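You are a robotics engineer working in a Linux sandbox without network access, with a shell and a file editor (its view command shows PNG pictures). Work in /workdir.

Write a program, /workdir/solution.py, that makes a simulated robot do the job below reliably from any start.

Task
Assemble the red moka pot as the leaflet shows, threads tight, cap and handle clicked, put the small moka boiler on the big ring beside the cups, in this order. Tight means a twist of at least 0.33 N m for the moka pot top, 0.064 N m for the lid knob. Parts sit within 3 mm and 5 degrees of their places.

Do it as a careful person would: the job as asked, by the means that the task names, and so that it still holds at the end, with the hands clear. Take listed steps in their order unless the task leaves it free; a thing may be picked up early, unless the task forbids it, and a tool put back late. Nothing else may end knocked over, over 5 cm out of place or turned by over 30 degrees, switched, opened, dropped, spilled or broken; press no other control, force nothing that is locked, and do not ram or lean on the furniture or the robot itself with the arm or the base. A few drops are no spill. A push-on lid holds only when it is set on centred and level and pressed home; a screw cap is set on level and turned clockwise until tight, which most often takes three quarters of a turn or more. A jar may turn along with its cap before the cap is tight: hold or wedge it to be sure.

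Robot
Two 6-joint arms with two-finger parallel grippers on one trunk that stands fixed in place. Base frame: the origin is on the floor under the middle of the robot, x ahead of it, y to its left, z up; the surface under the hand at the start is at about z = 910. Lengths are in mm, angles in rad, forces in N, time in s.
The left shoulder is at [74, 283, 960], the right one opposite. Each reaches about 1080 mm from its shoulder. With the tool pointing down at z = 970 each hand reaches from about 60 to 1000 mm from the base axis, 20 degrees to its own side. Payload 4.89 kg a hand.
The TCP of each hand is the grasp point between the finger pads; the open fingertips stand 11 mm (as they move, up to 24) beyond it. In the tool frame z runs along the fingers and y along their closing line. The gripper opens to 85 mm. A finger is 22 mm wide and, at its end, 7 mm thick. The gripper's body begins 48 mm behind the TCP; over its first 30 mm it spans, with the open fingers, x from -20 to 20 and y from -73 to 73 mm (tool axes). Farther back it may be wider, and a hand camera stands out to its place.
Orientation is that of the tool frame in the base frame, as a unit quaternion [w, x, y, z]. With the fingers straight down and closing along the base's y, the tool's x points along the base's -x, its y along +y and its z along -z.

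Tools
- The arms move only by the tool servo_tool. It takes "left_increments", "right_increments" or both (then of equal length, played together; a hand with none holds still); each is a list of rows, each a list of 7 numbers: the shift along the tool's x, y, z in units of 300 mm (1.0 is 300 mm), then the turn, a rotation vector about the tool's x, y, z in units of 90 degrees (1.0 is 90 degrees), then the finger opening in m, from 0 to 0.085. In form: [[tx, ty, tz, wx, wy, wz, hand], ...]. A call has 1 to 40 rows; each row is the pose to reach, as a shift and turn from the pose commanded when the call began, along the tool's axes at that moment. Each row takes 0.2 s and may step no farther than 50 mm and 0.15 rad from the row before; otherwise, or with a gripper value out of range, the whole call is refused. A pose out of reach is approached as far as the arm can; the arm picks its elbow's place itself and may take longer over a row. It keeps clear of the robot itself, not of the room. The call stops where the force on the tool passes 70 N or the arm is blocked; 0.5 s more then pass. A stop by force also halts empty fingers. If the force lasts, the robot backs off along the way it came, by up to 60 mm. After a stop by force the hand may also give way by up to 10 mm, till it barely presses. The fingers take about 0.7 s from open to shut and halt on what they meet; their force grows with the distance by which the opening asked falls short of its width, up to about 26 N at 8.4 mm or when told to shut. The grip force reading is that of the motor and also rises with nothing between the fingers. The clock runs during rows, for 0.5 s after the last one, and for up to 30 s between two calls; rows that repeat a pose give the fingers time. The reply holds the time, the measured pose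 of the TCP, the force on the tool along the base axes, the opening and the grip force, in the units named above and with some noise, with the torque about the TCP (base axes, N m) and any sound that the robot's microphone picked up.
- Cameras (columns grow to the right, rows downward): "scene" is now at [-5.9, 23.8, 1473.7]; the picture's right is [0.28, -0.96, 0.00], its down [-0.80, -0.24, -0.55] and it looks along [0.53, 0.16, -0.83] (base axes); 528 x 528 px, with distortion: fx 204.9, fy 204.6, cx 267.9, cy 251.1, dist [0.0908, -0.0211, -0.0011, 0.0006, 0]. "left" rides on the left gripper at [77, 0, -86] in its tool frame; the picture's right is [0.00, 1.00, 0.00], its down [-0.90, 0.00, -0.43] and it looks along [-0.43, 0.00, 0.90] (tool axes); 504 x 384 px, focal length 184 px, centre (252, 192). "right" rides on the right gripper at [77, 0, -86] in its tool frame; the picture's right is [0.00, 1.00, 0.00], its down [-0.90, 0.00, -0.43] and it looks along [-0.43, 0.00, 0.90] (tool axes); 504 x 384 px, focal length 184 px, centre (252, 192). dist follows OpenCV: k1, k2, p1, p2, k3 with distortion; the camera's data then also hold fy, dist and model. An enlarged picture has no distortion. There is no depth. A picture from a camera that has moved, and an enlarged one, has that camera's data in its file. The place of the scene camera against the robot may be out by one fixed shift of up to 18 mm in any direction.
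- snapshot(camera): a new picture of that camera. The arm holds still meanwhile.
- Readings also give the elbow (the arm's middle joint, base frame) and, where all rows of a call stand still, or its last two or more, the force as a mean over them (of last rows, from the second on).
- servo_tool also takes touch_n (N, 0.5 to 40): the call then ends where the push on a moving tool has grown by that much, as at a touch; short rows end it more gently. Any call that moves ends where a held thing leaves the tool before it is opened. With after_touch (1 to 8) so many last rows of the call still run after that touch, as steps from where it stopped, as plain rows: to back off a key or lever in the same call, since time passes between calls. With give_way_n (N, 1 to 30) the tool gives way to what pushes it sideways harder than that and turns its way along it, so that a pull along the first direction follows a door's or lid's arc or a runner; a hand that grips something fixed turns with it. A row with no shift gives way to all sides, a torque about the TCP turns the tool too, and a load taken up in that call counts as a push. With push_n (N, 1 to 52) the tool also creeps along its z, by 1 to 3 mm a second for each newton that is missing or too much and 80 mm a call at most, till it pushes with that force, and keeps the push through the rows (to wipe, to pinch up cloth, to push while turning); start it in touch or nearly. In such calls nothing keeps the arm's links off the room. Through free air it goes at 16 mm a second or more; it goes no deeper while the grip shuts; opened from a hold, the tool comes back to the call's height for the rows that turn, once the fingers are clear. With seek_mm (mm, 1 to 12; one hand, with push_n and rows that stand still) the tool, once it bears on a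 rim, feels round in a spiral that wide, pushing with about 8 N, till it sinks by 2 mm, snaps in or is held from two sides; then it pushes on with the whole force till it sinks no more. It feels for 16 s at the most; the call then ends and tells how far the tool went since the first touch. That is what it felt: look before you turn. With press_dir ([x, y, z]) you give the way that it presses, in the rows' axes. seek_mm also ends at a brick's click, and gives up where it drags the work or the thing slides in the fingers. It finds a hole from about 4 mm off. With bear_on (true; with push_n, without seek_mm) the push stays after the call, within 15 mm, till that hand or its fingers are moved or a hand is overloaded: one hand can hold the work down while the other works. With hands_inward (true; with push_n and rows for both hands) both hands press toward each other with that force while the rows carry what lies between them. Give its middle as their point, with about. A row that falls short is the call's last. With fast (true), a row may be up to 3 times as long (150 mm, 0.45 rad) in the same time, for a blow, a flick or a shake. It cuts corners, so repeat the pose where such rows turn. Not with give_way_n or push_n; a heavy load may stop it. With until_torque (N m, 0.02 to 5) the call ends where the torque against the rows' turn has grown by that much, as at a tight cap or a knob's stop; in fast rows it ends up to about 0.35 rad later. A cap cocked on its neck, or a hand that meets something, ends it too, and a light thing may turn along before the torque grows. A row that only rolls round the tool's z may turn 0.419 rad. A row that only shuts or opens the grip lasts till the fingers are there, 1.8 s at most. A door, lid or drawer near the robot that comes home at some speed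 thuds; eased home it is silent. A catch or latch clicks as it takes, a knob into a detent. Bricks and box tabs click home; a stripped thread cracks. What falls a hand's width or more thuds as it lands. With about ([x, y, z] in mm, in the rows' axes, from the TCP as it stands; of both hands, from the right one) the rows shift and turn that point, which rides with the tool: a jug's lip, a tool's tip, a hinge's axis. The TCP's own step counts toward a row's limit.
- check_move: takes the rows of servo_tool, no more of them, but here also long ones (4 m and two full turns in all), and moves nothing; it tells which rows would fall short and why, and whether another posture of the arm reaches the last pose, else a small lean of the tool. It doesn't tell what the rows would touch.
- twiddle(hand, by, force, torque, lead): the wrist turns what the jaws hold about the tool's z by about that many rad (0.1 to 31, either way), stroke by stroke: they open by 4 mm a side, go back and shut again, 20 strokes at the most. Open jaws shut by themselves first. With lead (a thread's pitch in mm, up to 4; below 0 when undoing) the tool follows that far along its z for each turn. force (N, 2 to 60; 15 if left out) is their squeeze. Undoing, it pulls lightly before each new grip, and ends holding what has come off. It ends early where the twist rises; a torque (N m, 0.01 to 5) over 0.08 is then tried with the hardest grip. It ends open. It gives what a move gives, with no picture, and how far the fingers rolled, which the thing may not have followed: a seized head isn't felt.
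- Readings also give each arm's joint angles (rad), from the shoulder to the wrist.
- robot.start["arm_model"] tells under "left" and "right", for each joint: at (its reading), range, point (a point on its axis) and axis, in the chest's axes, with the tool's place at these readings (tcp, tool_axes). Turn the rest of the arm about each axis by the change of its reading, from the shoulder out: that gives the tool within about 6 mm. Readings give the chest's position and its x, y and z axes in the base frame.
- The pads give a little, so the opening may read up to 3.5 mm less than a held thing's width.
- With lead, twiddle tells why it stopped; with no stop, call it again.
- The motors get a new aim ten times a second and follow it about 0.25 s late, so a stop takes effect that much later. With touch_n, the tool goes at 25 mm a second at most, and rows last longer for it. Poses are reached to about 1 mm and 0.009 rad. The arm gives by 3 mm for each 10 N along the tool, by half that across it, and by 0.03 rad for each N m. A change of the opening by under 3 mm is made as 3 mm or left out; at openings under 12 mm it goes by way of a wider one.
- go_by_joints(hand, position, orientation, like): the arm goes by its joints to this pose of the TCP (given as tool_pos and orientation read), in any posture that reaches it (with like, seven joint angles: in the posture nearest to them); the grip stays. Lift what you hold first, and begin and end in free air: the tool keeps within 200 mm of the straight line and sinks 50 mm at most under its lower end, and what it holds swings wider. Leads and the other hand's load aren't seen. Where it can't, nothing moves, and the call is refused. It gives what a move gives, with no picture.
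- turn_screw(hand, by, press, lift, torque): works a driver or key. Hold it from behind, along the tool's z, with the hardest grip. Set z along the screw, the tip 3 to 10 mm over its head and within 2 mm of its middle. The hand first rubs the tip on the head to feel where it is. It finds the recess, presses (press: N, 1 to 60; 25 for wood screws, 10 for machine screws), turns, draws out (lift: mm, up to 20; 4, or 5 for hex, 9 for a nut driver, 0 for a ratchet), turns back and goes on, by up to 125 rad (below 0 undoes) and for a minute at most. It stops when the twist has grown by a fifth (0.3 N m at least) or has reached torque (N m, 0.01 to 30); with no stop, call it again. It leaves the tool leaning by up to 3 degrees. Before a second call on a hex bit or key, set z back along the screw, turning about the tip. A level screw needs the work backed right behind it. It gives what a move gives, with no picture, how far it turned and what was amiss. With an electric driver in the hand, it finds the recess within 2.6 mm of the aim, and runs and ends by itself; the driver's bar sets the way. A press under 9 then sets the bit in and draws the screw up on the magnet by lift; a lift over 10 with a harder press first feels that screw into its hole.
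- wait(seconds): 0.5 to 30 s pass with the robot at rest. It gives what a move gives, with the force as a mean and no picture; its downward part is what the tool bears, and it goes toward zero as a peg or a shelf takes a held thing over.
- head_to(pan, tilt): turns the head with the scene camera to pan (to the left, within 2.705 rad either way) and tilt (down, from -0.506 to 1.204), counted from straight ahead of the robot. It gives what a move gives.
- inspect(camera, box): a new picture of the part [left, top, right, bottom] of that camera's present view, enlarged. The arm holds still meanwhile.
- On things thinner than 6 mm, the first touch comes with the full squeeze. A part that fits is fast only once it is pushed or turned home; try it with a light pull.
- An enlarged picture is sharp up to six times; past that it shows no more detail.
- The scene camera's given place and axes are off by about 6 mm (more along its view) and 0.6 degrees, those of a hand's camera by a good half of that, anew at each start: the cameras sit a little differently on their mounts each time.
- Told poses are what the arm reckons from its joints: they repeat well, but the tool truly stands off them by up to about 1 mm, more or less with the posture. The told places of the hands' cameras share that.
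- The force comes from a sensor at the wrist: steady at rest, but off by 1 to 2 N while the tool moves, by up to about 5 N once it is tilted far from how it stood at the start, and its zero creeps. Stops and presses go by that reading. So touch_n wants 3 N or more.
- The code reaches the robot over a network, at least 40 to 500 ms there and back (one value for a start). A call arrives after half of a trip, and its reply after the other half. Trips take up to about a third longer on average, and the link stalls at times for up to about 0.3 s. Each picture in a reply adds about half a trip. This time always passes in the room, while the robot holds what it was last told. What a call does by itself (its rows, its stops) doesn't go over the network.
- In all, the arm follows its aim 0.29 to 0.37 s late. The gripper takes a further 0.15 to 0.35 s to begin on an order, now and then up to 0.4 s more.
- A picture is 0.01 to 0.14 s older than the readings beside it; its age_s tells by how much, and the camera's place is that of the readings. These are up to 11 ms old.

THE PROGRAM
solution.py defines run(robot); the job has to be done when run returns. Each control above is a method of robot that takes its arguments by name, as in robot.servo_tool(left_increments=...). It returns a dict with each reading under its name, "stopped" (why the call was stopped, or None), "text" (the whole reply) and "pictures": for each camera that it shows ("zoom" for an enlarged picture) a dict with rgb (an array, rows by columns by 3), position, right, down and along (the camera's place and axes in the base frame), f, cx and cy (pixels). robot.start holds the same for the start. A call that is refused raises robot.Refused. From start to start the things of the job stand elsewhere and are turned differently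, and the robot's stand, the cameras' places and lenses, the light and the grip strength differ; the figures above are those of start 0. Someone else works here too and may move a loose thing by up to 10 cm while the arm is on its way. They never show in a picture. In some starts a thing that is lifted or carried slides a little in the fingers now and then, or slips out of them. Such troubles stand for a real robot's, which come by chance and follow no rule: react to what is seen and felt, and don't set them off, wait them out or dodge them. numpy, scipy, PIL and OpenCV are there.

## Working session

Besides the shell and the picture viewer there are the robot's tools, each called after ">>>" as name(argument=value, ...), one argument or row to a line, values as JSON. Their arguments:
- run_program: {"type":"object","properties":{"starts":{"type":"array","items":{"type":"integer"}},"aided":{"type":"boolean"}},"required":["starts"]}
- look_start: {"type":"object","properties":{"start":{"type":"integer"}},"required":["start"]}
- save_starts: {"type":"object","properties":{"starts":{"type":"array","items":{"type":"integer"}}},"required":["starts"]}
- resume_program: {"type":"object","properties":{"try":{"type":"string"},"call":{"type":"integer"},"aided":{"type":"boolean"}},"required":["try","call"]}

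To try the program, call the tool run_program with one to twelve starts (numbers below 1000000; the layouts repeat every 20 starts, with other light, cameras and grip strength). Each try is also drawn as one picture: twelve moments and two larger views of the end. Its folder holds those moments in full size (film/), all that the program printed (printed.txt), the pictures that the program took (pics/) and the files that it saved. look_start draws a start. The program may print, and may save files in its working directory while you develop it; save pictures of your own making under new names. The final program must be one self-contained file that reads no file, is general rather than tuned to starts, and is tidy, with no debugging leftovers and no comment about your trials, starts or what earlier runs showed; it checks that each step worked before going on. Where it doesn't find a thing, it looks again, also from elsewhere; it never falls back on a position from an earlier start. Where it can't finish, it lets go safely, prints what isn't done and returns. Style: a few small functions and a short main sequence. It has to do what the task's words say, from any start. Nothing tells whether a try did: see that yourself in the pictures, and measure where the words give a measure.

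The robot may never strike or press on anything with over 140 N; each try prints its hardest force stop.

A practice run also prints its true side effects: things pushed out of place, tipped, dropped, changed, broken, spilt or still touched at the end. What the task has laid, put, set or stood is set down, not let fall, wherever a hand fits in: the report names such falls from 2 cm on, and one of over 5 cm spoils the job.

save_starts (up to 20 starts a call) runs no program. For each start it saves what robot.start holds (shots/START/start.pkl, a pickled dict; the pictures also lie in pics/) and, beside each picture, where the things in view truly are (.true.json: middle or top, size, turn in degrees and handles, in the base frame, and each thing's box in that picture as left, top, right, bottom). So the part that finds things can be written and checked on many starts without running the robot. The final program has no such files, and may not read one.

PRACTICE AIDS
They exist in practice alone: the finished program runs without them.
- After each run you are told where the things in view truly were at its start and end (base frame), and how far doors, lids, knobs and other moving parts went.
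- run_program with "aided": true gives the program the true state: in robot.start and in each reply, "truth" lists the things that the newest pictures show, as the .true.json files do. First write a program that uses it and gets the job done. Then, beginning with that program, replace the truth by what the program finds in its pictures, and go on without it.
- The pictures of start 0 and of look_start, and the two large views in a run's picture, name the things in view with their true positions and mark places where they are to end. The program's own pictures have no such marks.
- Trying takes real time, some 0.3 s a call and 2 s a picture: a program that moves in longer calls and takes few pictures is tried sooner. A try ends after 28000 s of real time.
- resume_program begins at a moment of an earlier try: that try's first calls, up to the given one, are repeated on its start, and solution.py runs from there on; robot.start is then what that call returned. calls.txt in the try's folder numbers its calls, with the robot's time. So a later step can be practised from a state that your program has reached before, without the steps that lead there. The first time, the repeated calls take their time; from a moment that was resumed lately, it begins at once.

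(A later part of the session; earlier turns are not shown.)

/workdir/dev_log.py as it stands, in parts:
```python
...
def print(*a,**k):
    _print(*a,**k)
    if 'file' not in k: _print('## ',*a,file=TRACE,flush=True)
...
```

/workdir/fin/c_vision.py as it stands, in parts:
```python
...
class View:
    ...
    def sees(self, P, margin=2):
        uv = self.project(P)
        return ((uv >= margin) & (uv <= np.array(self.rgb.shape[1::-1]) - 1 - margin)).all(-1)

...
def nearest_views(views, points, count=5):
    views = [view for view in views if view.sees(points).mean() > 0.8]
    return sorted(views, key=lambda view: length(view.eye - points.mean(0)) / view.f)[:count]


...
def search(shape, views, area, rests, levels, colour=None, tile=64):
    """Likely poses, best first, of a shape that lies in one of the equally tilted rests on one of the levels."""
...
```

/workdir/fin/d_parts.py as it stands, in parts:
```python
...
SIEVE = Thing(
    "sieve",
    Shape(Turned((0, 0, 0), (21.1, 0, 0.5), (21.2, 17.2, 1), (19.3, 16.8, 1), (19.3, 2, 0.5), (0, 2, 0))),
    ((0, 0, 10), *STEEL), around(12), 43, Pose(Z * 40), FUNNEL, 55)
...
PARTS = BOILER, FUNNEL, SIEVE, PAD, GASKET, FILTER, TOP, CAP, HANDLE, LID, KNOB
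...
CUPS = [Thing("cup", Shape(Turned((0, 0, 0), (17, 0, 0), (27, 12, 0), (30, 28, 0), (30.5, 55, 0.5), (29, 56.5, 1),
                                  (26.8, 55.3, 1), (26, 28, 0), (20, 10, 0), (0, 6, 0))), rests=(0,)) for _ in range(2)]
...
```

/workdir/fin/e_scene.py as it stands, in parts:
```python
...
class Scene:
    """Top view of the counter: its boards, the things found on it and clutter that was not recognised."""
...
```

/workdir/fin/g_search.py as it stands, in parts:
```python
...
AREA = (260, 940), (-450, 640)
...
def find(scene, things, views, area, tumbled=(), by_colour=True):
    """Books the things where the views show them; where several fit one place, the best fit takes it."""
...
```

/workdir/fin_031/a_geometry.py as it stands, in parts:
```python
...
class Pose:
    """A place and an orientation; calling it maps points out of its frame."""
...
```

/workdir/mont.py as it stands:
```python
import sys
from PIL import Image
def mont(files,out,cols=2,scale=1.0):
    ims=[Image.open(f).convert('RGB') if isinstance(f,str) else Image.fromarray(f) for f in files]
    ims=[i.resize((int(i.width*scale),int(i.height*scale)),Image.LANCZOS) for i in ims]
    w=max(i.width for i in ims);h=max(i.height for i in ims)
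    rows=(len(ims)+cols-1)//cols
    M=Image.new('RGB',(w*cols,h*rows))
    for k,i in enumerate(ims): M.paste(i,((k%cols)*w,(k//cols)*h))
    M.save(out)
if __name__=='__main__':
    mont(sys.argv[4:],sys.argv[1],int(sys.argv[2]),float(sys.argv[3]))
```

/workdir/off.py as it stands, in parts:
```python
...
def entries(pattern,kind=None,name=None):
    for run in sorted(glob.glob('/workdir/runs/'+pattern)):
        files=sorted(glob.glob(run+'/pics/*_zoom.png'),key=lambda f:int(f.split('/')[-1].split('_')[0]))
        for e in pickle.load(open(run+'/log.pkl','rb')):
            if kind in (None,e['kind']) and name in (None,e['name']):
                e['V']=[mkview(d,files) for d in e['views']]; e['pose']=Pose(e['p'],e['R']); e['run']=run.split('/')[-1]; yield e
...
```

```bash
cd /workdir && cat t_s.py; echo ------; cat t_det.py; echo -----; cat runs/033_start0/trace.txt | head -150
```

```text
from off import *
e=next(entries('033*','survey')); V=e['V']
p=Pose([381,521,910])
print([i for i,v in enumerate(V) if v.sees(p(SIEVE.shape.corners)).mean()>.8])
for v in nearest_views(V,p(SIEVE.shape.corners)): print(v.colours(p([[[0,0,10]]])))
print(fit_thing(SIEVE,nearest_views(V,p(SIEVE.shape.corners)),p,blur=2,fine=.5,starts=8)[1])
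g=plane_grid((260,-450),(35,55),930,20)
n=sum(v.sees(g,25).astype(int) for v in V)
for row in n[::-1,::-1]: print(''.join('0123456789*'[min(k,10)] for k in row))
------
from off import *
import time,ds
NAMES={'boiler':'small moka boiler','funnel':'moka pot funnel','sieve':'sieve insert','coffee pad':'coffee pad','gasket':'rubber gasket','filter disc':'filter disc','top':'moka pot top','cap':'splash cap','handle':'moka pot handle','lid':'moka pot lid','knob':'lid knob'}
def old(s):
    cal=pickle.load(open('cal.pkl','rb'))[s]; P=ds.pics(s)
    W=counter_colour(P[:8]),counter_colour(P[8:])
    return [View(p,cal[i>=8][0],W[i>=8]) for i,p in enumerate(P)],ds.truth(s)
def sets(args):
    for a in args:
        if a[0]=='o': yield (a,*old(int(a[1:])))
        else:
            for e in entries(a,'survey'): yield e['run'],e['V'],e['T']
def who(T,c):
    d,k=min((length(c[:2]-t['centre'][:2]),k) for k,t in T.items() if 'centre' in t); return (k if d<25 else '-'),d
if __name__=='__main__':
  for tag,V,T in sets(sys.argv[1:]):
    for part in (*PARTS,None):
        t0=time.time(); S=part.shape if part else CUP
        rests=[turn(Z*a)@turn(X*math.pi/2) for a in np.arange(24)*math.tau/24] if part is HANDLE else [np.eye(3)]
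        F=[]
        for pose in itertools.islice(search(S,V,((260,900),(-450,640)),rests,(911,918,926) if part in (GASKET,FILTER) else (911,918),part and part.colour),8):
            q,sc=fit(S,nearest_views(V,pose(S.middle)),pose,(3,3,3,.15,.15,.15*(part is HANDLE)),axes=np.eye(3),blur=2,fine=.5,starts=8)
            k,d=who(T,q(S.middle)); F.append((sc,k,d,q(S.corners)[:,2].min(),math.degrees(q.tilt)))
        F.sort(reverse=True); n=NAMES[part.name] if part else 'espresso cup'
        print(tag,f'{n[-12:]:12s} {time.time()-t0:.0f}s',*[f"|{'OK' if k==n and d<14 else k[-8:]} {sc:.2f} z{z:.0f} t{t:.0f}" for sc,k,d,z,t in F[:4]],flush=True)
-----
1 1.2 l 2  [546.2, 334.0, 1279.6] F [-0.5, -0.8, -0.5] T [0.12, -0.06, 0.0] g 85.0 0.1 J6 -0.098 
2 2.3 r 1  [380.5, -76.1, 1279.7] F [-0.1, 0.2, -0.5] T [-0.04, -0.04, 0.0] g 85.0 0.1 J6 0.532 
3 4.7 l 8  [329.6, 598.9, 1300.8] F [-0.1, 0.1, -0.5] T [0.01, -0.02, 0.0] g 85.0 0.0 J6 -1.012 
4 7.2 r 8  [419.7, -400.0, 1280.0] F [0.0, 0.5, -0.1] T [-0.1, -0.03, 0.0] g 85.0 0.1 J6 -0.328 
5 8.2 r 1  [419.9, -400.1, 1280.1] F [0.0, 0.6, 0.0] T [-0.11, -0.02, 0.01] g 85.0 0.0 J6 -0.326 
6 inspect right 0
7 10.1 r 4  [560.2, -419.8, 1280.1] F [-0.1, 0.4, 0.0] T [-0.08, -0.06, -0.01] g 85.0 0.1 J6 -0.271 
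8 11.1 r 1  [560.0, -419.9, 1280.0] F [-0.6, 0.4, 0.1] T [-0.08, -0.11, 0.0] g 85.0 0.1 J6 -0.271 
9 inspect right 1
10 13.0 r 4  [469.8, -270.4, 1239.0] F [-0.1, 0.1, 0.2] T [-0.03, -0.02, 0.01] g 85.0 0.1 J6 0.042 
11 14.0 r 1  [469.8, -270.3, 1240.1] F [0.2, 0.2, 0.0] T [-0.05, 0.01, 0.02] g 85.0 0.1 J6 0.04 
12 inspect right 2
13 17.3 r 11  [520.1, -99.4, 1230.7] F [-0.1, 0.2, 0.3] T [-0.02, -0.06, -0.01] g 85.0 0.0 J6 -1.134 
14 18.3 r 1  [520.2, -99.5, 1231.0] F [-0.1, 0.2, 0.3] T [-0.04, -0.06, -0.01] g 85.0 0.1 J6 -1.134 
15 inspect right 3
16 20.6 r 6  [538.8, 49.8, 1099.6] F [-0.2, 0.3, 0.3] T [-0.01, -0.04, -0.01] g 85.0 0.0 J6 -1.63 
17 21.6 r 1  [539.5, 50.3, 1100.3] F [-0.2, 0.2, 0.1] T [-0.02, -0.06, -0.01] g 85.0 0.0 J6 -1.63 
18 inspect right 4
19 25.8 r 16  [480.5, 50.1, 1149.9] F [0.2, 1.6, -0.6] T [-0.21, 0.01, -0.05] g 85.0 0.0 J6 0.695 
20 26.9 r 1  [479.8, 49.8, 1149.8] F [0.3, 1.6, -0.2] T [-0.22, 0.05, -0.04] g 85.0 0.1 J6 0.684 
21 inspect right 5
22 29.2 r 6  [580.5, 30.1, 1150.0] F [-0.5, -0.4, 0.3] T [0.03, -0.15, -0.04] g 85.0 0.0 J6 0.428 
23 30.2 r 1  [579.4, 29.5, 1149.6] F [-0.6, -0.2, 0.2] T [0.04, -0.14, -0.04] g 85.0 0.0 J6 0.435 
24 inspect right 6
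25 33.5 r 11  [520.8, -49.6, 1230.4] F [-0.1, 0.5, 0.0] T [-0.08, -0.04, 0.0] g 85.0 0.0 J6 1.946 
26 34.6 r 1  [520.0, -49.6, 1230.5] F [0.0, 0.3, -0.1] T [-0.06, -0.03, 0.01] g 85.0 0.1 J6 1.946 
27 inspect right 7
28 37.8 r 11  [679.2, -101.2, 1230.3] F [0.0, 0.4, 0.0] T [-0.08, -0.03, 0.0] g 85.0 0.0 J6 0.288 
29 38.9 r 1  [680.2, -100.0, 1230.4] F [-0.1, 0.5, -0.1] T [-0.08, -0.04, -0.01] g 85.0 0.0 J6 0.284 
30 inspect right 8
31 40.6 r 3  [770.6, -54.2, 1249.8] F [0.1, 1.0, -0.1] T [-0.16, -0.02, -0.01] g 85.0 0.1 J6 0.323 
32 41.6 r 1  [780.4, -50.2, 1250.6] F [0.1, 1.2, -0.4] T [-0.2, -0.01, -0.03] g 85.0 0.0 J6 0.325 
33 42.7 r 1  [779.8, -49.7, 1249.5] F [0.2, 1.3, -0.2] T [-0.21, 0.02, -0.05] g 85.0 0.0 J6 0.316 
34 inspect right 9
35 44.0 r 1  [770.8, -54.6, 1250.0] F [0.0, 1.4, -0.5] T [-0.22, -0.02, -0.05] g 85.0 0.1 J6 0.314 
36 45.8 r 5  [779.9, -249.7, 1250.0] F [0.3, 1.2, -0.5] T [-0.18, 0.04, -0.04] g 85.0 0.1 J6 0.052 
37 46.9 r 1  [780.0, -249.6, 1249.2] F [0.0, 1.5, -0.3] T [-0.22, 0.02, -0.05] g 85.0 0.1 J6 0.052 
38 inspect right 10
39 48.5 r 3  [700.1, -300.2, 1250.5] F [-0.1, 0.5, 0.0] T [-0.06, -0.02, 0.0] g 85.0 0.0 J6 -0.021 
40 49.6 r 1  [700.1, -299.5, 1250.5] F [0.1, 0.2, 0.1] T [-0.03, 0.02, 0.0] g 85.0 0.0 J6 -0.023 
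41 inspect right 11
42 61.6 r 20  [58.8, -898.8, 1301.5] F [0.5, 0.4, 0.2] T [-0.07, 0.03, -0.03] g 85.0 0.1 J6 -1.861 
43 63.5 l 5  [479.5, 500.9, 1229.1] F [0.3, -0.3, 0.5] T [0.02, 0.02, 0.01] g 85.0 0.0 J6 -0.503 
44 64.5 l 1  [479.9, 500.1, 1229.9] F [-0.4, 0.1, 0.6] T [-0.03, -0.07, 0.0] g 85.0 0.0 J6 -0.515 
45 inspect left 12
46 66.6 l 4  [640.4, 479.9, 1229.3] F [-0.2, 0.2, -0.1] T [-0.04, -0.03, 0.0] g 85.0 0.0 J6 -0.332 
47 67.6 l 1  [640.1, 479.9, 1230.6] F [-0.4, 0.2, 0.5] T [-0.05, -0.07, -0.01] g 85.0 0.1 J6 -0.34 
48 inspect left 13
49 71.0 l 11  [559.8, 360.1, 1230.6] F [0.6, -0.3, 0.1] T [0.03, 0.09, 0.0] g 85.0 0.1 J6 1.351 
50 72.1 l 1  [560.8, 359.7, 1230.0] F [0.5, 0.4, -0.8] T [-0.05, 0.06, 0.01] g 85.0 0.0 J6 1.347 
51 inspect left 14
52 75.3 l 11  [619.7, 300.7, 1150.0] F [1.8, 0.8, 0.5] T [-0.08, 0.25, 0.07] g 85.0 0.1 J6 -0.017 
53 76.3 l 1  [620.1, 299.5, 1149.7] F [2.6, 1.4, 0.5] T [-0.17, 0.35, 0.1] g 85.0 0.0 J6 -0.016 
54 inspect left 15
55 78.6 l 6  [479.7, 301.5, 1149.6] F [-2.3, -1.1, -0.4] T [0.15, -0.38, 0.04] g 85.0 0.0 J6 -0.047 
56 79.7 l 1  [480.3, 299.4, 1150.7] F [-2.2, -1.0, -0.5] T [0.13, -0.39, 0.03] g 85.0 0.1 J6 -0.044 
57 inspect left 16
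58 84.0 l 16  [539.9, 250.4, 1099.3] F [-0.4, -0.5, 0.0] T [0.06, -0.06, 0.0] g 85.0 0.0 J6 -2.121 
59 85.0 l 1  [540.0, 250.3, 1100.0] F [-0.1, -0.2, 0.1] T [0.02, -0.03, 0.0] g 85.0 0.1 J6 -2.131 
60 inspect left 17
61 87.3 l 6  [519.7, 149.4, 1229.8] F [0.6, 0.1, -0.7] T [-0.02, 0.08, -0.01] g 85.0 0.1 J6 -1.222 
62 88.3 l 1  [520.6, 149.7, 1229.9] F [-0.2, -0.1, 0.0] T [0.02, -0.02, -0.01] g 85.0 0.1 J6 -1.227 
63 inspect left 18
64 91.6 l 11  [639.5, 130.6, 1230.6] F [-0.4, -0.1, 0.3] T [0.01, -0.07, 0.0] g 85.0 0.1 J6 0.257 
65 92.7 l 1  [640.1, 129.9, 1230.4] F [-0.6, -0.1, 0.2] T [0.0, -0.1, -0.01] g 85.0 0.0 J6 0.255 
66 inspect left 19
67 94.5 l 4  [469.7, 100.6, 1228.8] F [0.0, -0.3, -0.5] T [0.06, 0.0, 0.0] g 85.0 0.0 J6 0.405 
68 95.6 l 1  [469.8, 99.2, 1229.9] F [0.2, -0.1, -0.4] T [0.01, 0.02, 0.0] g 85.0 0.0 J6 0.407 
69 inspect left 20
70 97.8 l 6  [479.8, -130.3, 1230.8] F [0.2, -0.5, 0.6] T [0.06, 0.02, 0.0] g 85.0 0.0 J6 0.726 
71 98.9 l 1  [480.7, -130.0, 1230.2] F [-0.3, -0.1, 0.2] T [-0.01, -0.05, -0.01] g 85.0 0.0 J6 0.723 
72 inspect left 21
  # find boiler (array([508.8,  79.6, 909. ]), 2) true [510.0, 81.0] foot 910.0 tilt 0 yaw -110.0
  # find funnel (array([508.2, 246.4, 916.6]), 0) true [510.0, 247.0] foot 918.0 tilt 0 yaw -165.0
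  # find sieve None true [381.0, 521.0] foot 909.5 tilt 0 yaw 60.0
  # find coffee pad (array([554.2, 403.2, 913.4]), 18) true [558.0, 404.0] foot 914.5 tilt 18 yaw -91.0
  # find gasket (array([404.6, 380. , 925.7]), 0) true [406.0, 381.0] foot 926.0 tilt 0 yaw -90.0
  # find filter disc (array([404.3, 280.4, 924.7]), 2) true [406.0, 281.0] foot 925.5 tilt 0 yaw -90.0
  # find top (array([374.2, 112.4, 909.9]), 0) true [371.0, 111.0] foot 909.5 tilt 0 yaw -161.0
  # find cap (array([375.8, -40.5, 916.8]), 2) true [378.0, -41.0] foot 918.0 tilt 0 yaw 20.0
  # find handle (array([417.7, -76.4, 925.3]), 91) true [406.0, -89.0] foot 896.5 tilt 90 yaw -86.0
  # find lid (array([518.9, -53.4, 916.7]), 1) true [520.0, -54.0] foot 918.0 tilt 0 yaw -67.0
  # find knob (array([ 457. , -157.6,  917.1]), 2) true [458.0, -157.0] foot 917.5 tilt 0 yaw -13.0
  # find cup (array([651. ,  73.8, 910.2]), 2) 
  # find cup (array([750.6,  59.1, 910.6]), 2) 
  # find took 67
  # find sieve (array([ 678.1, -122.8,  933.8]), 92) true [381.0, 521.0] foot 909.5 tilt 0 yaw 60.0
  # find took 39
  # > install funnel real 232 cpu 125
  # > take funnel real 232 cpu 125
73 131.7 l 9  [567.8, 169.0, 1029.1] F [-0.1, -0.4, 0.0] T [0.05, -0.02, 0.01] g 66.3 0.0 J6 0.211 
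74 132.8 l 1  [564.8, 168.4, 1027.9] F [0.2, -0.1, 0.3] T [0.01, 0.03, 0.0] g 66.3 0.0 J6 0.225 
75 inspect left 22
76 134.7 l 4  [565.1, 324.0, 1028.1] F [-0.1, -0.3, 0.1] T [0.06, -0.01, 0.0] g 66.3 0.0 J6 -0.073 
77 135.7 l 1  [565.1, 324.0, 1028.1] F [-0.2, -0.6, 0.0] T [0.09, -0.03, 0.0] g 66.3 0.0 J6 -0.072 
78 inspect left 23
  # locate funnel 0.62 at [508.9 246.4 916.7] d [ 0.7 -0.1  0. ] rot [ 0.1 -0.2 -0. ] tilt 0.2 yaw -0 true [510.0, 247.0] foot 918.0 tilt 0 yaw -165.0
79 137.9 l 3  [509.6, 246.9, 1035.0] F [-0.5, 0.1, -0.1] T [-0.02, -0.06, 0.0] g 66.3 0.0 J6 0.08 
80 138.9 l 1  [508.7, 246.4, 1035.1] F [-0.3, -0.3, -0.3] T [0.05, -0.03, 0.0] g 66.3 0.1 J6 0.091 
81 inspect left 24
  # locate funnel 0.55 at [508.8 246.4 916.6] d [-0.1  0.  -0. ] rot [ 0.  0. -0.] tilt 0.2 yaw -0 true [510.0, 247.0] foot 918.0 tilt 0 yaw -165.0
82 140.4 l 1  [509.3, 245.7, 1020.3] F [0.1, -0.2, -0.5] T [0.03, 0.03, 0.01] g 66.3 0.0 J6 0.087 
83 141.5 l 1  [509.1, 246.8, 1020.3] F [-0.2, 0.1, 0.0] T [-0.01, -0.03, 0.01] g 66.3 0.0 J6 0.086 
84 142.5 l 1  [509.4, 246.2, 1020.1] F [-0.5, -0.2, 0.0] T [0.02, -0.07, 0.0] g 66.3 0.0 J6 0.087 
85 144.6 l 6 touch_n=4 [509.6, 245.9, 993.4] F [-0.9, -0.2, 0.0] T [0.02, -0.13, 0.0] g 66.3 0.1 J6 0.087 
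86 146.4 l 5 touch_n=4 [509.4, 246.0, 984.7] F [-0.4, -0.1, -0.1] T [0.02, -0.06, 0.01] g 66.3 0.0 J6 0.087 
87 147.9 l 1  [509.4, 246.0, 984.6] F [-0.2, 0.0, 0.1] T [0.01, -0.02, 0.0] g 44.5 0.0 J6 0.087 
88 149.5 l 1  [509.4, 246.0, 984.6] F [-0.3, 0.0, 0.1] T [0.0, -0.05, 0.02] g 66.3 0.0 J6 0.087 
##  the fingers do not close on the thing as they should; trying again
89 151.1 l 4  [509.7, 246.2, 1029.6] F [-0.2, -0.2, -1.5] T [0.03, -0.02, -0.01] g 66.3 0.1 J6 0.087 
  # > install funnel real 275 cpu 126
  # > take funnel real 275 cpu 126
90 153.7 l 6  [603.6, 261.0, 1028.8] F [0.2, 0.2, -0.2] T [-0.05, 0.04, -0.01] g 66.3 0.1 J6 -0.738 
91 154.8 l 1  [603.7, 261.2, 1028.0] F [0.0, 0.0, -0.7] T [0.0, 0.0, -0.01] g 66.3 0.1 J6 -0.74 
92 inspect left 25
93 156.8 l 4  [494.8, 151.7, 1029.1] F [0.3, 0.3, -0.2] T [-0.04, 0.05, 0.0] g 66.3 0.0 J6 -0.501 
94 157.9 l 1  [494.8, 151.7, 1029.1] F [0.2, 0.7, -0.4] T [-0.09, 0.03, -0.01] g 66.3 0.1 J6 -0.492 
95 inspect left 26
  # locate funnel 0.01 at [513.9 246.1 914.1] d [ 5.1 -0.3 -2.5] rot [ -5.5 -10.4   0.1] tilt 11.6 yaw 1 true [503.0, 366.0] foot 910.0 tilt 55 yaw -166.0
  # locate funnel 0.03 at [517.6 262.8 916.3] d [ 8.8 16.4 -0.3] rot [19.6  5.7  1. ] tilt 20.6 yaw 2 true [503.0, 366.0] foot 910.0 tilt 55 yaw -166.0
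  # > look_for funnel left real 283 cpu 127
96 160.6 l 6  [586.9, 295.0, 1170.6] F [0.0, -0.1, -0.8] T [0.0, -0.01, 0.01] g 66.3 0.0 J6 -0.014 
97 161.6 l 1  [589.1, 295.9, 1169.3] F [0.0, 0.1, -0.4] T [-0.02, 0.0, 0.0] g 66.3 0.1 J6 -0.024 
98 inspect left 27
99 163.3 l 3  [489.0, 295.1, 1169.8] F [-0.7, -0.1, -0.2] T [0.02, -0.09, -0.01] g 66.3 0.0 J6 -0.023 
100 164.4 l 1  [488.8, 296.1, 1170.1] F [-0.2, 0.1, -0.7] T [-0.01, -0.02, 0.0] g 66.3 0.2 J6 -0.019 
101 inspect left 28
102 166.0 l 3  [489.5, 197.1, 1170.9] F [-0.8, 0.3, -0.2] T [-0.06, -0.09, -0.01] g 66.3 0.0 J6 0.199 
103 167.1 l 1  [489.2, 197.3, 1169.8] F [-0.4, 0.2, -0.8] T [-0.03, -0.06, 0.0] g 66.3 0.1 J6 0.19 
104 inspect left 29
105 168.7 l 3  [588.8, 196.6, 1169.4] F [-0.3, -0.1, -0.2] T [0.01, -0.05, 0.0] g 66.3 0.0 J6 0.166 
106 169.8 l 1  [588.5, 197.3, 1170.4] F [-0.8, -0.2, -0.5] T [0.02, -0.11, 0.0] g 66.3 0.1 J6 0.166 
107 inspect left 30
  # find funnel (array([499.4, 387.2, 919.2]), 56) true [503.0, 366.0] foot 910.0 tilt 55 yaw -166.0
  # find took 16
##  the funnel was not where it had been seen; trying again
  # > install funnel real 315 cpu 143
  # > take funnel real 315 cpu 143
108 189.9 l 12  [634.9, 224.8, 1031.3] F [1.1, -1.7, -0.8] T [0.3, 0.11, 0.12] g 66.3 0.1 J6 -0.897 
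109 190.9 l 1  [634.9, 224.8, 1031.2] F [0.1, -1.4, -0.4] T [0.22, 0.0, 0.03] g 66.3 0.0 J6 -0.908 
110 inspect left 31
111 193.2 l 6  [401.3, 193.5, 1020.3] F [1.3, -1.1, -0.5] T [0.22, 0.13, 0.16] g 66.3 0.0 J6 -0.654 
112 194.2 l 1  [401.5, 193.3, 1020.5] F [1.2, -1.6, -0.6] T [0.29, 0.11, 0.14] g 66.3 0.0 J6 -0.66 
113 inspect left 32
  # locate funnel 0.63 at [499.8 387.1 920. ] d [ 0.5 -0.1  0.8] rot [-0.6 -0.2 -0.2] tilt 55.1 yaw -1 true [503.0, 366.0] foot 910.0 tilt 55 yaw -166.0
114 195.8 l 1  [401.3, 193.2, 1025.8] F [0.8, -0.9, -0.8] T [0.23, 0.08, 0.09] g 66.3 0.0 J6 -0.66 
115 197.4 l 4  [511.0, 299.0, 1025.7] F [0.9, -1.1, -1.2] T [0.28, 0.1, 0.09] g 66.3 0.0 J6 -1.201 
116 198.5 l 1  [510.9, 298.6, 995.9] F [1.1, -1.5, -1.0] T [0.3, 0.1, 0.12] g 66.3 0.0 J6 -1.208 
117 199.5 l 1  [509.8, 298.4, 995.7] F [0.8, -1.3, -0.9] T [0.27, 0.1, 0.1] g 66.3 0.1 J6 -1.199 
118 inspect left 33
```

View /workdir/start0/pics/000_scene.png

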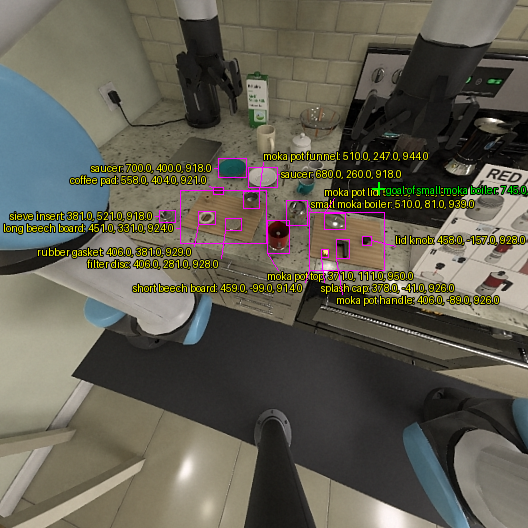

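```bash
cd /workdir && export OMP_NUM_THREADS=1 OPENBLAS_NUM_THREADS=1 && cat > t_s.py <<'E'
from off import *
import time,cProfile,pstats
e=next(entries('033*','survey')); V=e['V']
p=Pose([381,521,910])
print([i for i,v in enumerate(V) if v.sees(p(SIEVE.shape.corners)).mean()>.8])
for q in itertools.islice(search(SIEVE.shape,V,AREA,[np.eye(3)],(911,918),SIEVE.colour),20): print(q.p)
for x in np.arange(260+32,500,64):
  print(x,[len(nearest_views(V,np.array([x,y,921])+SIEVE.shape.corners-(0,0,10),4)) for y in np.arange(-450+32,640+32,64)])
print(np.arange(-450+32,640+32,64))
s=Scene()
t=time.time()
pr=cProfile.Profile(); pr.enable()
find(s,[*PARTS,*CUPS],V,AREA)
pr.disable(); print(time.time()-t)
pstats.Stats(pr).sort_stats('cumtime').print_stats(22)
E
python3 t_s.py 2>&1 | cut -c1-170
```

```text
[12, 14, 15]
[658. 524. 911.]
[510.  76. 918.]
[406. 288. 911.]
[506. 240. 918.]
[766.  64. 918.]
[ 682. -264.  911.]
[606. -40. 911.]
[654.  84. 911.]
[770. 180. 911.]
[566. -36. 911.]
[674. 256. 911.]
[418. -88. 911.]
[414. 372. 911.]
[666. 220. 911.]
[ 722. -284.  911.]
[ 570. -100.  911.]
[ 450. -152.  918.]
[ 618. -232.  911.]
[ 570. -436.  911.]
[ 282. -404.  918.]
292 [2, 3, 3, 4, 4, 4, 4, 4, 4, 4, 4, 4, 3, 3, 3, 2, 1, 1]
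356 [3, 4, 4, 4, 4, 4, 4, 4, 4, 4, 4, 4, 4, 3, 3, 1, 1, 1]
420 [3, 4, 4, 4, 4, 4, 4, 4, 4, 4, 4, 4, 4, 4, 3, 1, 1, 1]
484 [4, 4, 4, 4, 4, 4, 4, 4, 4, 4, 4, 4, 4, 4, 4, 2, 2, 2]
[-418 -354 -290 -226 -162  -98  -34   30   94  158  222  286  350  414  478  542  606  670]
92.45076990127563
         27856668 function calls (27856666 primitive calls) in 92.451 seconds

   Ordered by: cumulative time
   List reduced from 183 to 22 due to restriction <22>

   ncalls  tottime  percall  cumtime  percall filename:lineno(function)
        1    0.000    0.000   92.451   92.451 <string>:974(find)
      105    0.008    0.000   92.449    0.880 <string>:957(sightings)
      105    0.274    0.003   79.758    0.760 <string>:381(search)
     5745    0.551    0.000   67.093    0.012 <string>:294(__init__)
    20584    3.885    0.000   59.482    0.003 <string>:185(outline)
   565512    1.640    0.000   25.679    0.000 <string>:187(<genexpr>)
    71954    8.482    0.000   22.842    0.000 <string>:143(inside)
    41743    5.500    0.000   20.583    0.000 <string>:320(matches)
   532653   20.384    0.000   20.384    0.000 {method 'reduce' of 'numpy.ufunc' objects}
     6145    0.025    0.000   18.338    0.003 <string>:329(score)
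     6266    0.058    0.000   18.310    0.003 {built-in method builtins.sum}
    28327    0.070    0.000   18.245    0.001 <string>:330(<genexpr>)
   569138    1.443    0.000   16.716    0.000 <string>:146(edges)
   520986    5.902    0.000   15.973    0.000 <string>:91(segment)
    76988    0.111    0.000   14.391    0.000 {method 'max' of 'numpy.ndarray' objects}
       92    0.006    0.000   12.593    0.137 <string>:945(fit_thing)
      100    0.041    0.000    8.971    0.090 <string>:343(fit)
   180212    8.702    0.000    8.702    0.000 <string>:242(project)
   747698    5.690    0.000    5.876    0.000 <string>:69(__call__)
    20518    1.196    0.000    5.473    0.000 <string>:304(add)
   139132    0.127    0.000    4.648    0.000 {method 'sum' of 'numpy.ndarray' objects}
```

```bash
cd /workdir && sed -n 150,260p runs/033_start0/trace.txt | cut -c1-220; ls runs/033_start0 | head; cat runs/033_start0/printed.txt | tail -30
```

```text
118 inspect left 33
  # locate funnel 0.61 at [499.9 387.1 920. ] d [ 0.1 -0.   0. ] rot [ 0. -0. -0.] tilt 55.1 yaw -1 true [503.0, 366.0] foot 910.0 tilt 55 yaw -166.0
119 201.0 l 1  [509.7, 309.2, 986.1] F [0.9, -1.6, -0.6] T [0.28, 0.07, 0.1] g 66.3 0.1 J6 -1.234 
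120 202.0 l 1  [509.6, 309.2, 986.1] F [1.0, -2.0, -0.5] T [0.3, 0.08, 0.1] g 66.3 0.1 J6 -1.236 
121 203.1 l 1  [509.0, 307.9, 985.2] F [1.1, -1.6, -0.2] T [0.23, 0.12, 0.12] g 66.3 0.0 J6 -1.223 
122 204.1 l 1  [508.6, 309.2, 986.2] F [1.3, -1.2, 0.4] T [0.13, 0.11, 0.12] g 66.3 0.1 J6 -1.225 
123 206.1 l 6 touch_n=4 [506.2, 328.2, 966.6] F [1.1, -1.4, -0.8] T [0.27, 0.11, 0.12] g 66.3 0.2 J6 -1.265 
124 207.8 l 4 touch_n=4 [505.6, 334.0, 961.1] F [1.6, -1.4, -0.8] T [0.28, 0.15, 0.17] g 66.3 0.2 J6 -1.278 
125 209.2 l 1  [505.6, 333.9, 961.4] F [1.5, -1.4, -0.3] T [0.29, 0.17, 0.16] g 53.8 22.7 J6 -1.278 
126 210.6 l 3  [505.5, 333.7, 976.1] F [1.3, -1.5, -1.5] T [0.34, 0.14, 0.12] g 53.8 23.5 J6 -1.278 
  # > put_in left funnel real 352 cpu 144
127 inspect left 34
  # check_hold funnel 0.49 at [499.7 387.7 933.9] d [0.  0.3 1.2] rot [-0.6  0.3  0.2] tilt 55.2 yaw -2 true [503.0, 366.0] foot 924.0 tilt 55 yaw -167.0
  # check_hold funnel 0.49 at [499.7 387.7 933.9] d [0.  0.3 1.2] rot [-0.6  0.3  0.6] tilt 55.2 yaw -2 true [503.0, 366.0] foot 924.0 tilt 55 yaw -167.0
128 212.6 l 2  [505.9, 333.6, 1051.2] F [1.0, -1.5, -1.5] T [0.33, 0.11, 0.1] g 53.8 23.3 J6 -1.278 
129 214.9 l 7  [422.6, 49.0, 1077.4] F [0.1, 0.3, -0.9] T [-0.07, 0.03, 0.0] g 53.8 23.3 J6 -1.119 
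130 215.9 l 1  [425.1, 48.6, 1077.3] F [-0.9, 0.4, -0.2] T [-0.07, -0.12, 0.03] g 53.8 23.3 J6 -1.114 
131 inspect left 35
132 217.8 l 4  [600.0, 47.5, 1074.1] F [-0.8, -0.2, 0.3] T [0.02, -0.13, 0.03] g 53.8 23.6 J6 -1.237 
133 218.9 l 1  [599.5, 48.6, 1075.0] F [-0.6, 0.5, 0.0] T [-0.07, -0.08, 0.01] g 53.8 22.6 J6 -1.239 
134 inspect left 36
  # locate boiler 0.56 at [510.   79.8 908.7] d [ 1.2  0.1 -0.3] rot [ 1.1 -1.7  0. ] tilt 0.2 yaw -0 true [510.0, 81.0] foot 910.0 tilt 0 yaw -110.0
  # seat_of boiler 0.56 at [510.2  79.9 908.7] d [0.2 0.1 0. ] rot [0. 0. 0.] tilt 0.0 yaw -0 true [510.0, 81.0] foot 910.0 tilt 0 yaw -110.0
135 220.8 l 3  [511.1, 84.3, 1063.5] F [-0.5, 0.3, -0.1] T [-0.04, -0.09, 0.02] g 53.8 22.6 J6 -1.246 
136 221.9 l 1  [510.6, 82.8, 1048.4] F [-0.4, 0.2, -0.3] T [-0.04, -0.05, 0.02] g 53.8 23.1 J6 -1.251 
137 inspect left 37
  # check_hold funnel 0.61 at [510.   79.1 980. ] d [ 0.  -0.  -0.3] rot [ 0.1 -0.1 -0. ] tilt 0.1 yaw -0 true [511.0, 80.0] foot 982.0 tilt 0 yaw -154.0
  # check_hold funnel 0.61 at [510.   79.1 980. ] d [ 0.  -0.  -0.3] rot [ 0.1 -0.1 -0. ] tilt 0.1 yaw -0 true [511.0, 80.0] foot 982.0 tilt 0 yaw -154.0
138 224.3 l 6  [511.0, 84.1, 1008.5] F [-1.0, 0.1, 0.0] T [-0.01, -0.13, 0.04] g 53.8 23.0 J6 -1.246 
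139 225.4 l 1  [510.3, 83.7, 1008.4] F [-0.9, 0.1, -0.2] T [-0.03, -0.12, 0.04] g 53.8 23.5 J6 -1.244 
140 226.4 l 1  [511.3, 83.0, 1008.2] F [-0.7, 0.6, 0.2] T [-0.09, -0.1, 0.04] g 53.8 23.0 J6 -1.244 
141 227.4 l 1  [510.7, 84.2, 1008.4] F [-0.8, 0.4, -0.6] T [-0.08, -0.1, 0.04] g 53.8 23.3 J6 -1.246 
142 230.9 l 14 touch_n=4 [511.3, 84.0, 986.9] F [0.3, 0.8, -0.1] T [-0.09, -0.04, 0.0] g 53.8 22.7 J6 -1.244 stopped in row 14 (left hand): the force on the tool changed by as much as was asked; the commanded pose now li
  # release funnel foot [510.6  80.3 918.5] tilt 0.1
143 232.3 l 1  [510.3, 83.6, 987.3] F [-0.4, 0.0, -0.6] T [-0.01, -0.05, 0.02] g 61.2 0.1 J6 -1.244 
144 233.5 l 2  [511.2, 88.1, 1008.8] F [-1.1, 0.6, -0.6] T [-0.1, -0.16, 0.04] g 61.2 0.0 J6 -1.253 
  # > sits funnel left  real 389 cpu 145
145 234.6 l 1  [510.6, 88.0, 1023.0] F [0.1, 0.5, -0.5] T [-0.09, 0.02, -0.01] g 61.2 0.0 J6 -1.253 
146 236.0 l 3  [588.0, 23.1, 1044.0] F [-0.3, 0.7, -0.3] T [-0.09, -0.05, 0.0] g 61.2 0.1 J6 -1.127 
147 237.1 l 1  [588.0, 24.2, 1044.7] F [-0.4, 0.4, -0.7] T [-0.06, -0.06, 0.01] g 61.2 0.0 J6 -1.127 
148 inspect left 38
149 239.0 l 4  [432.7, 22.9, 1044.7] F [0.4, 0.2, 0.2] T [-0.03, 0.07, 0.01] g 61.2 0.0 J6 -1.0 
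150 240.0 l 1  [433.1, 22.8, 1043.8] F [0.4, 0.0, 0.2] T [0.0, 0.06, 0.01] g 61.2 0.0 J6 -1.0 
151 inspect left 39
  # sits funnel 0.55 at [509.8  80.9 916.3] d [-0.2  1.2 -0.4] rot [0.4 0.3 0. ] tilt 0.4 yaw -0 true [511.0, 81.0] foot 918.0 tilt 0 yaw -153.0
  # > install sieve real 398 cpu 146
  # > take sieve real 398 cpu 146
##  the sieve is out of reach; trying again
152 241.9 l 3  [432.6, 23.4, 1089.0] F [0.0, 0.9, -0.8] T [-0.13, -0.01, -0.01] g 61.2 0.3 J6 -1.0 
  # > install sieve real 399 cpu 146
  # > take sieve real 399 cpu 146
##  the sieve is out of reach; trying again
153 243.4 l 3  [432.6, 23.3, 1133.7] F [-0.6, -0.2, -0.4] T [0.04, -0.08, 0.01] g 61.2 0.1 J6 -1.0 
  # > install sieve real 401 cpu 146
  # > take sieve real 401 cpu 146
##  the sieve is out of reach; trying again
  # > install sieve real 401 cpu 146
  # > take sieve real 401 cpu 146
##  the sieve is out of reach; trying again
  # > install sieve real 401 cpu 146
  # > take sieve real 401 cpu 146
##  the sieve is out of reach; trying again
  # > install sieve real 401 cpu 146
  # > take sieve real 401 cpu 146
##  the sieve is out of reach; trying again
  # > install sieve real 401 cpu 146
  # > take sieve real 401 cpu 146
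##  the sieve is out of reach; trying again
  # > install sieve real 401 cpu 146
  # > take sieve real 401 cpu 146
##  the sieve is out of reach; trying again
##  Traceback (most recent call last):
  File "solution.py", line 1409, in run
    try: _run(Spy(robot))
         ~~~~^^^^^^^^^^^^
  File "solution.py", line 1337, in run
    job.persist(job.install, part)
    ~~~~~~~~~~~^^^^^^^^^^^^^^^^^^^
  File "solution.py", line 1012, in persist
    raise Trouble(problem)
<run_path>.Trouble: the sieve is out of reach

##  real 401 cpu 146
calls.txt
film
film.png
log.pkl
pics
printed.txt
solution.py
trace.txt
the fingers do not close on the thing as they should; trying again
the funnel was not where it had been seen; trying again
the sieve is out of reach; trying again
the sieve is out of reach; trying again
the sieve is out of reach; trying again
the sieve is out of reach; trying again
the sieve is out of reach; trying again
the sieve is out of reach; trying again
the sieve is out of reach; trying again
the sieve is out of reach; trying again
Traceback (most recent call last):
  File "solution.py", line 1409, in run
    try: _run(Spy(robot))
         ~~~~^^^^^^^^^^^^
  File "solution.py", line 1337, in run
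    job.persist(job.install, part)
    ~~~~~~~~~~~^^^^^^^^^^^^^^^^^^^
  File "solution.py", line 1012, in persist
    raise Trouble(problem)
<run_path>.Trouble: the sieve is out of reach

real 401 cpu 146
```

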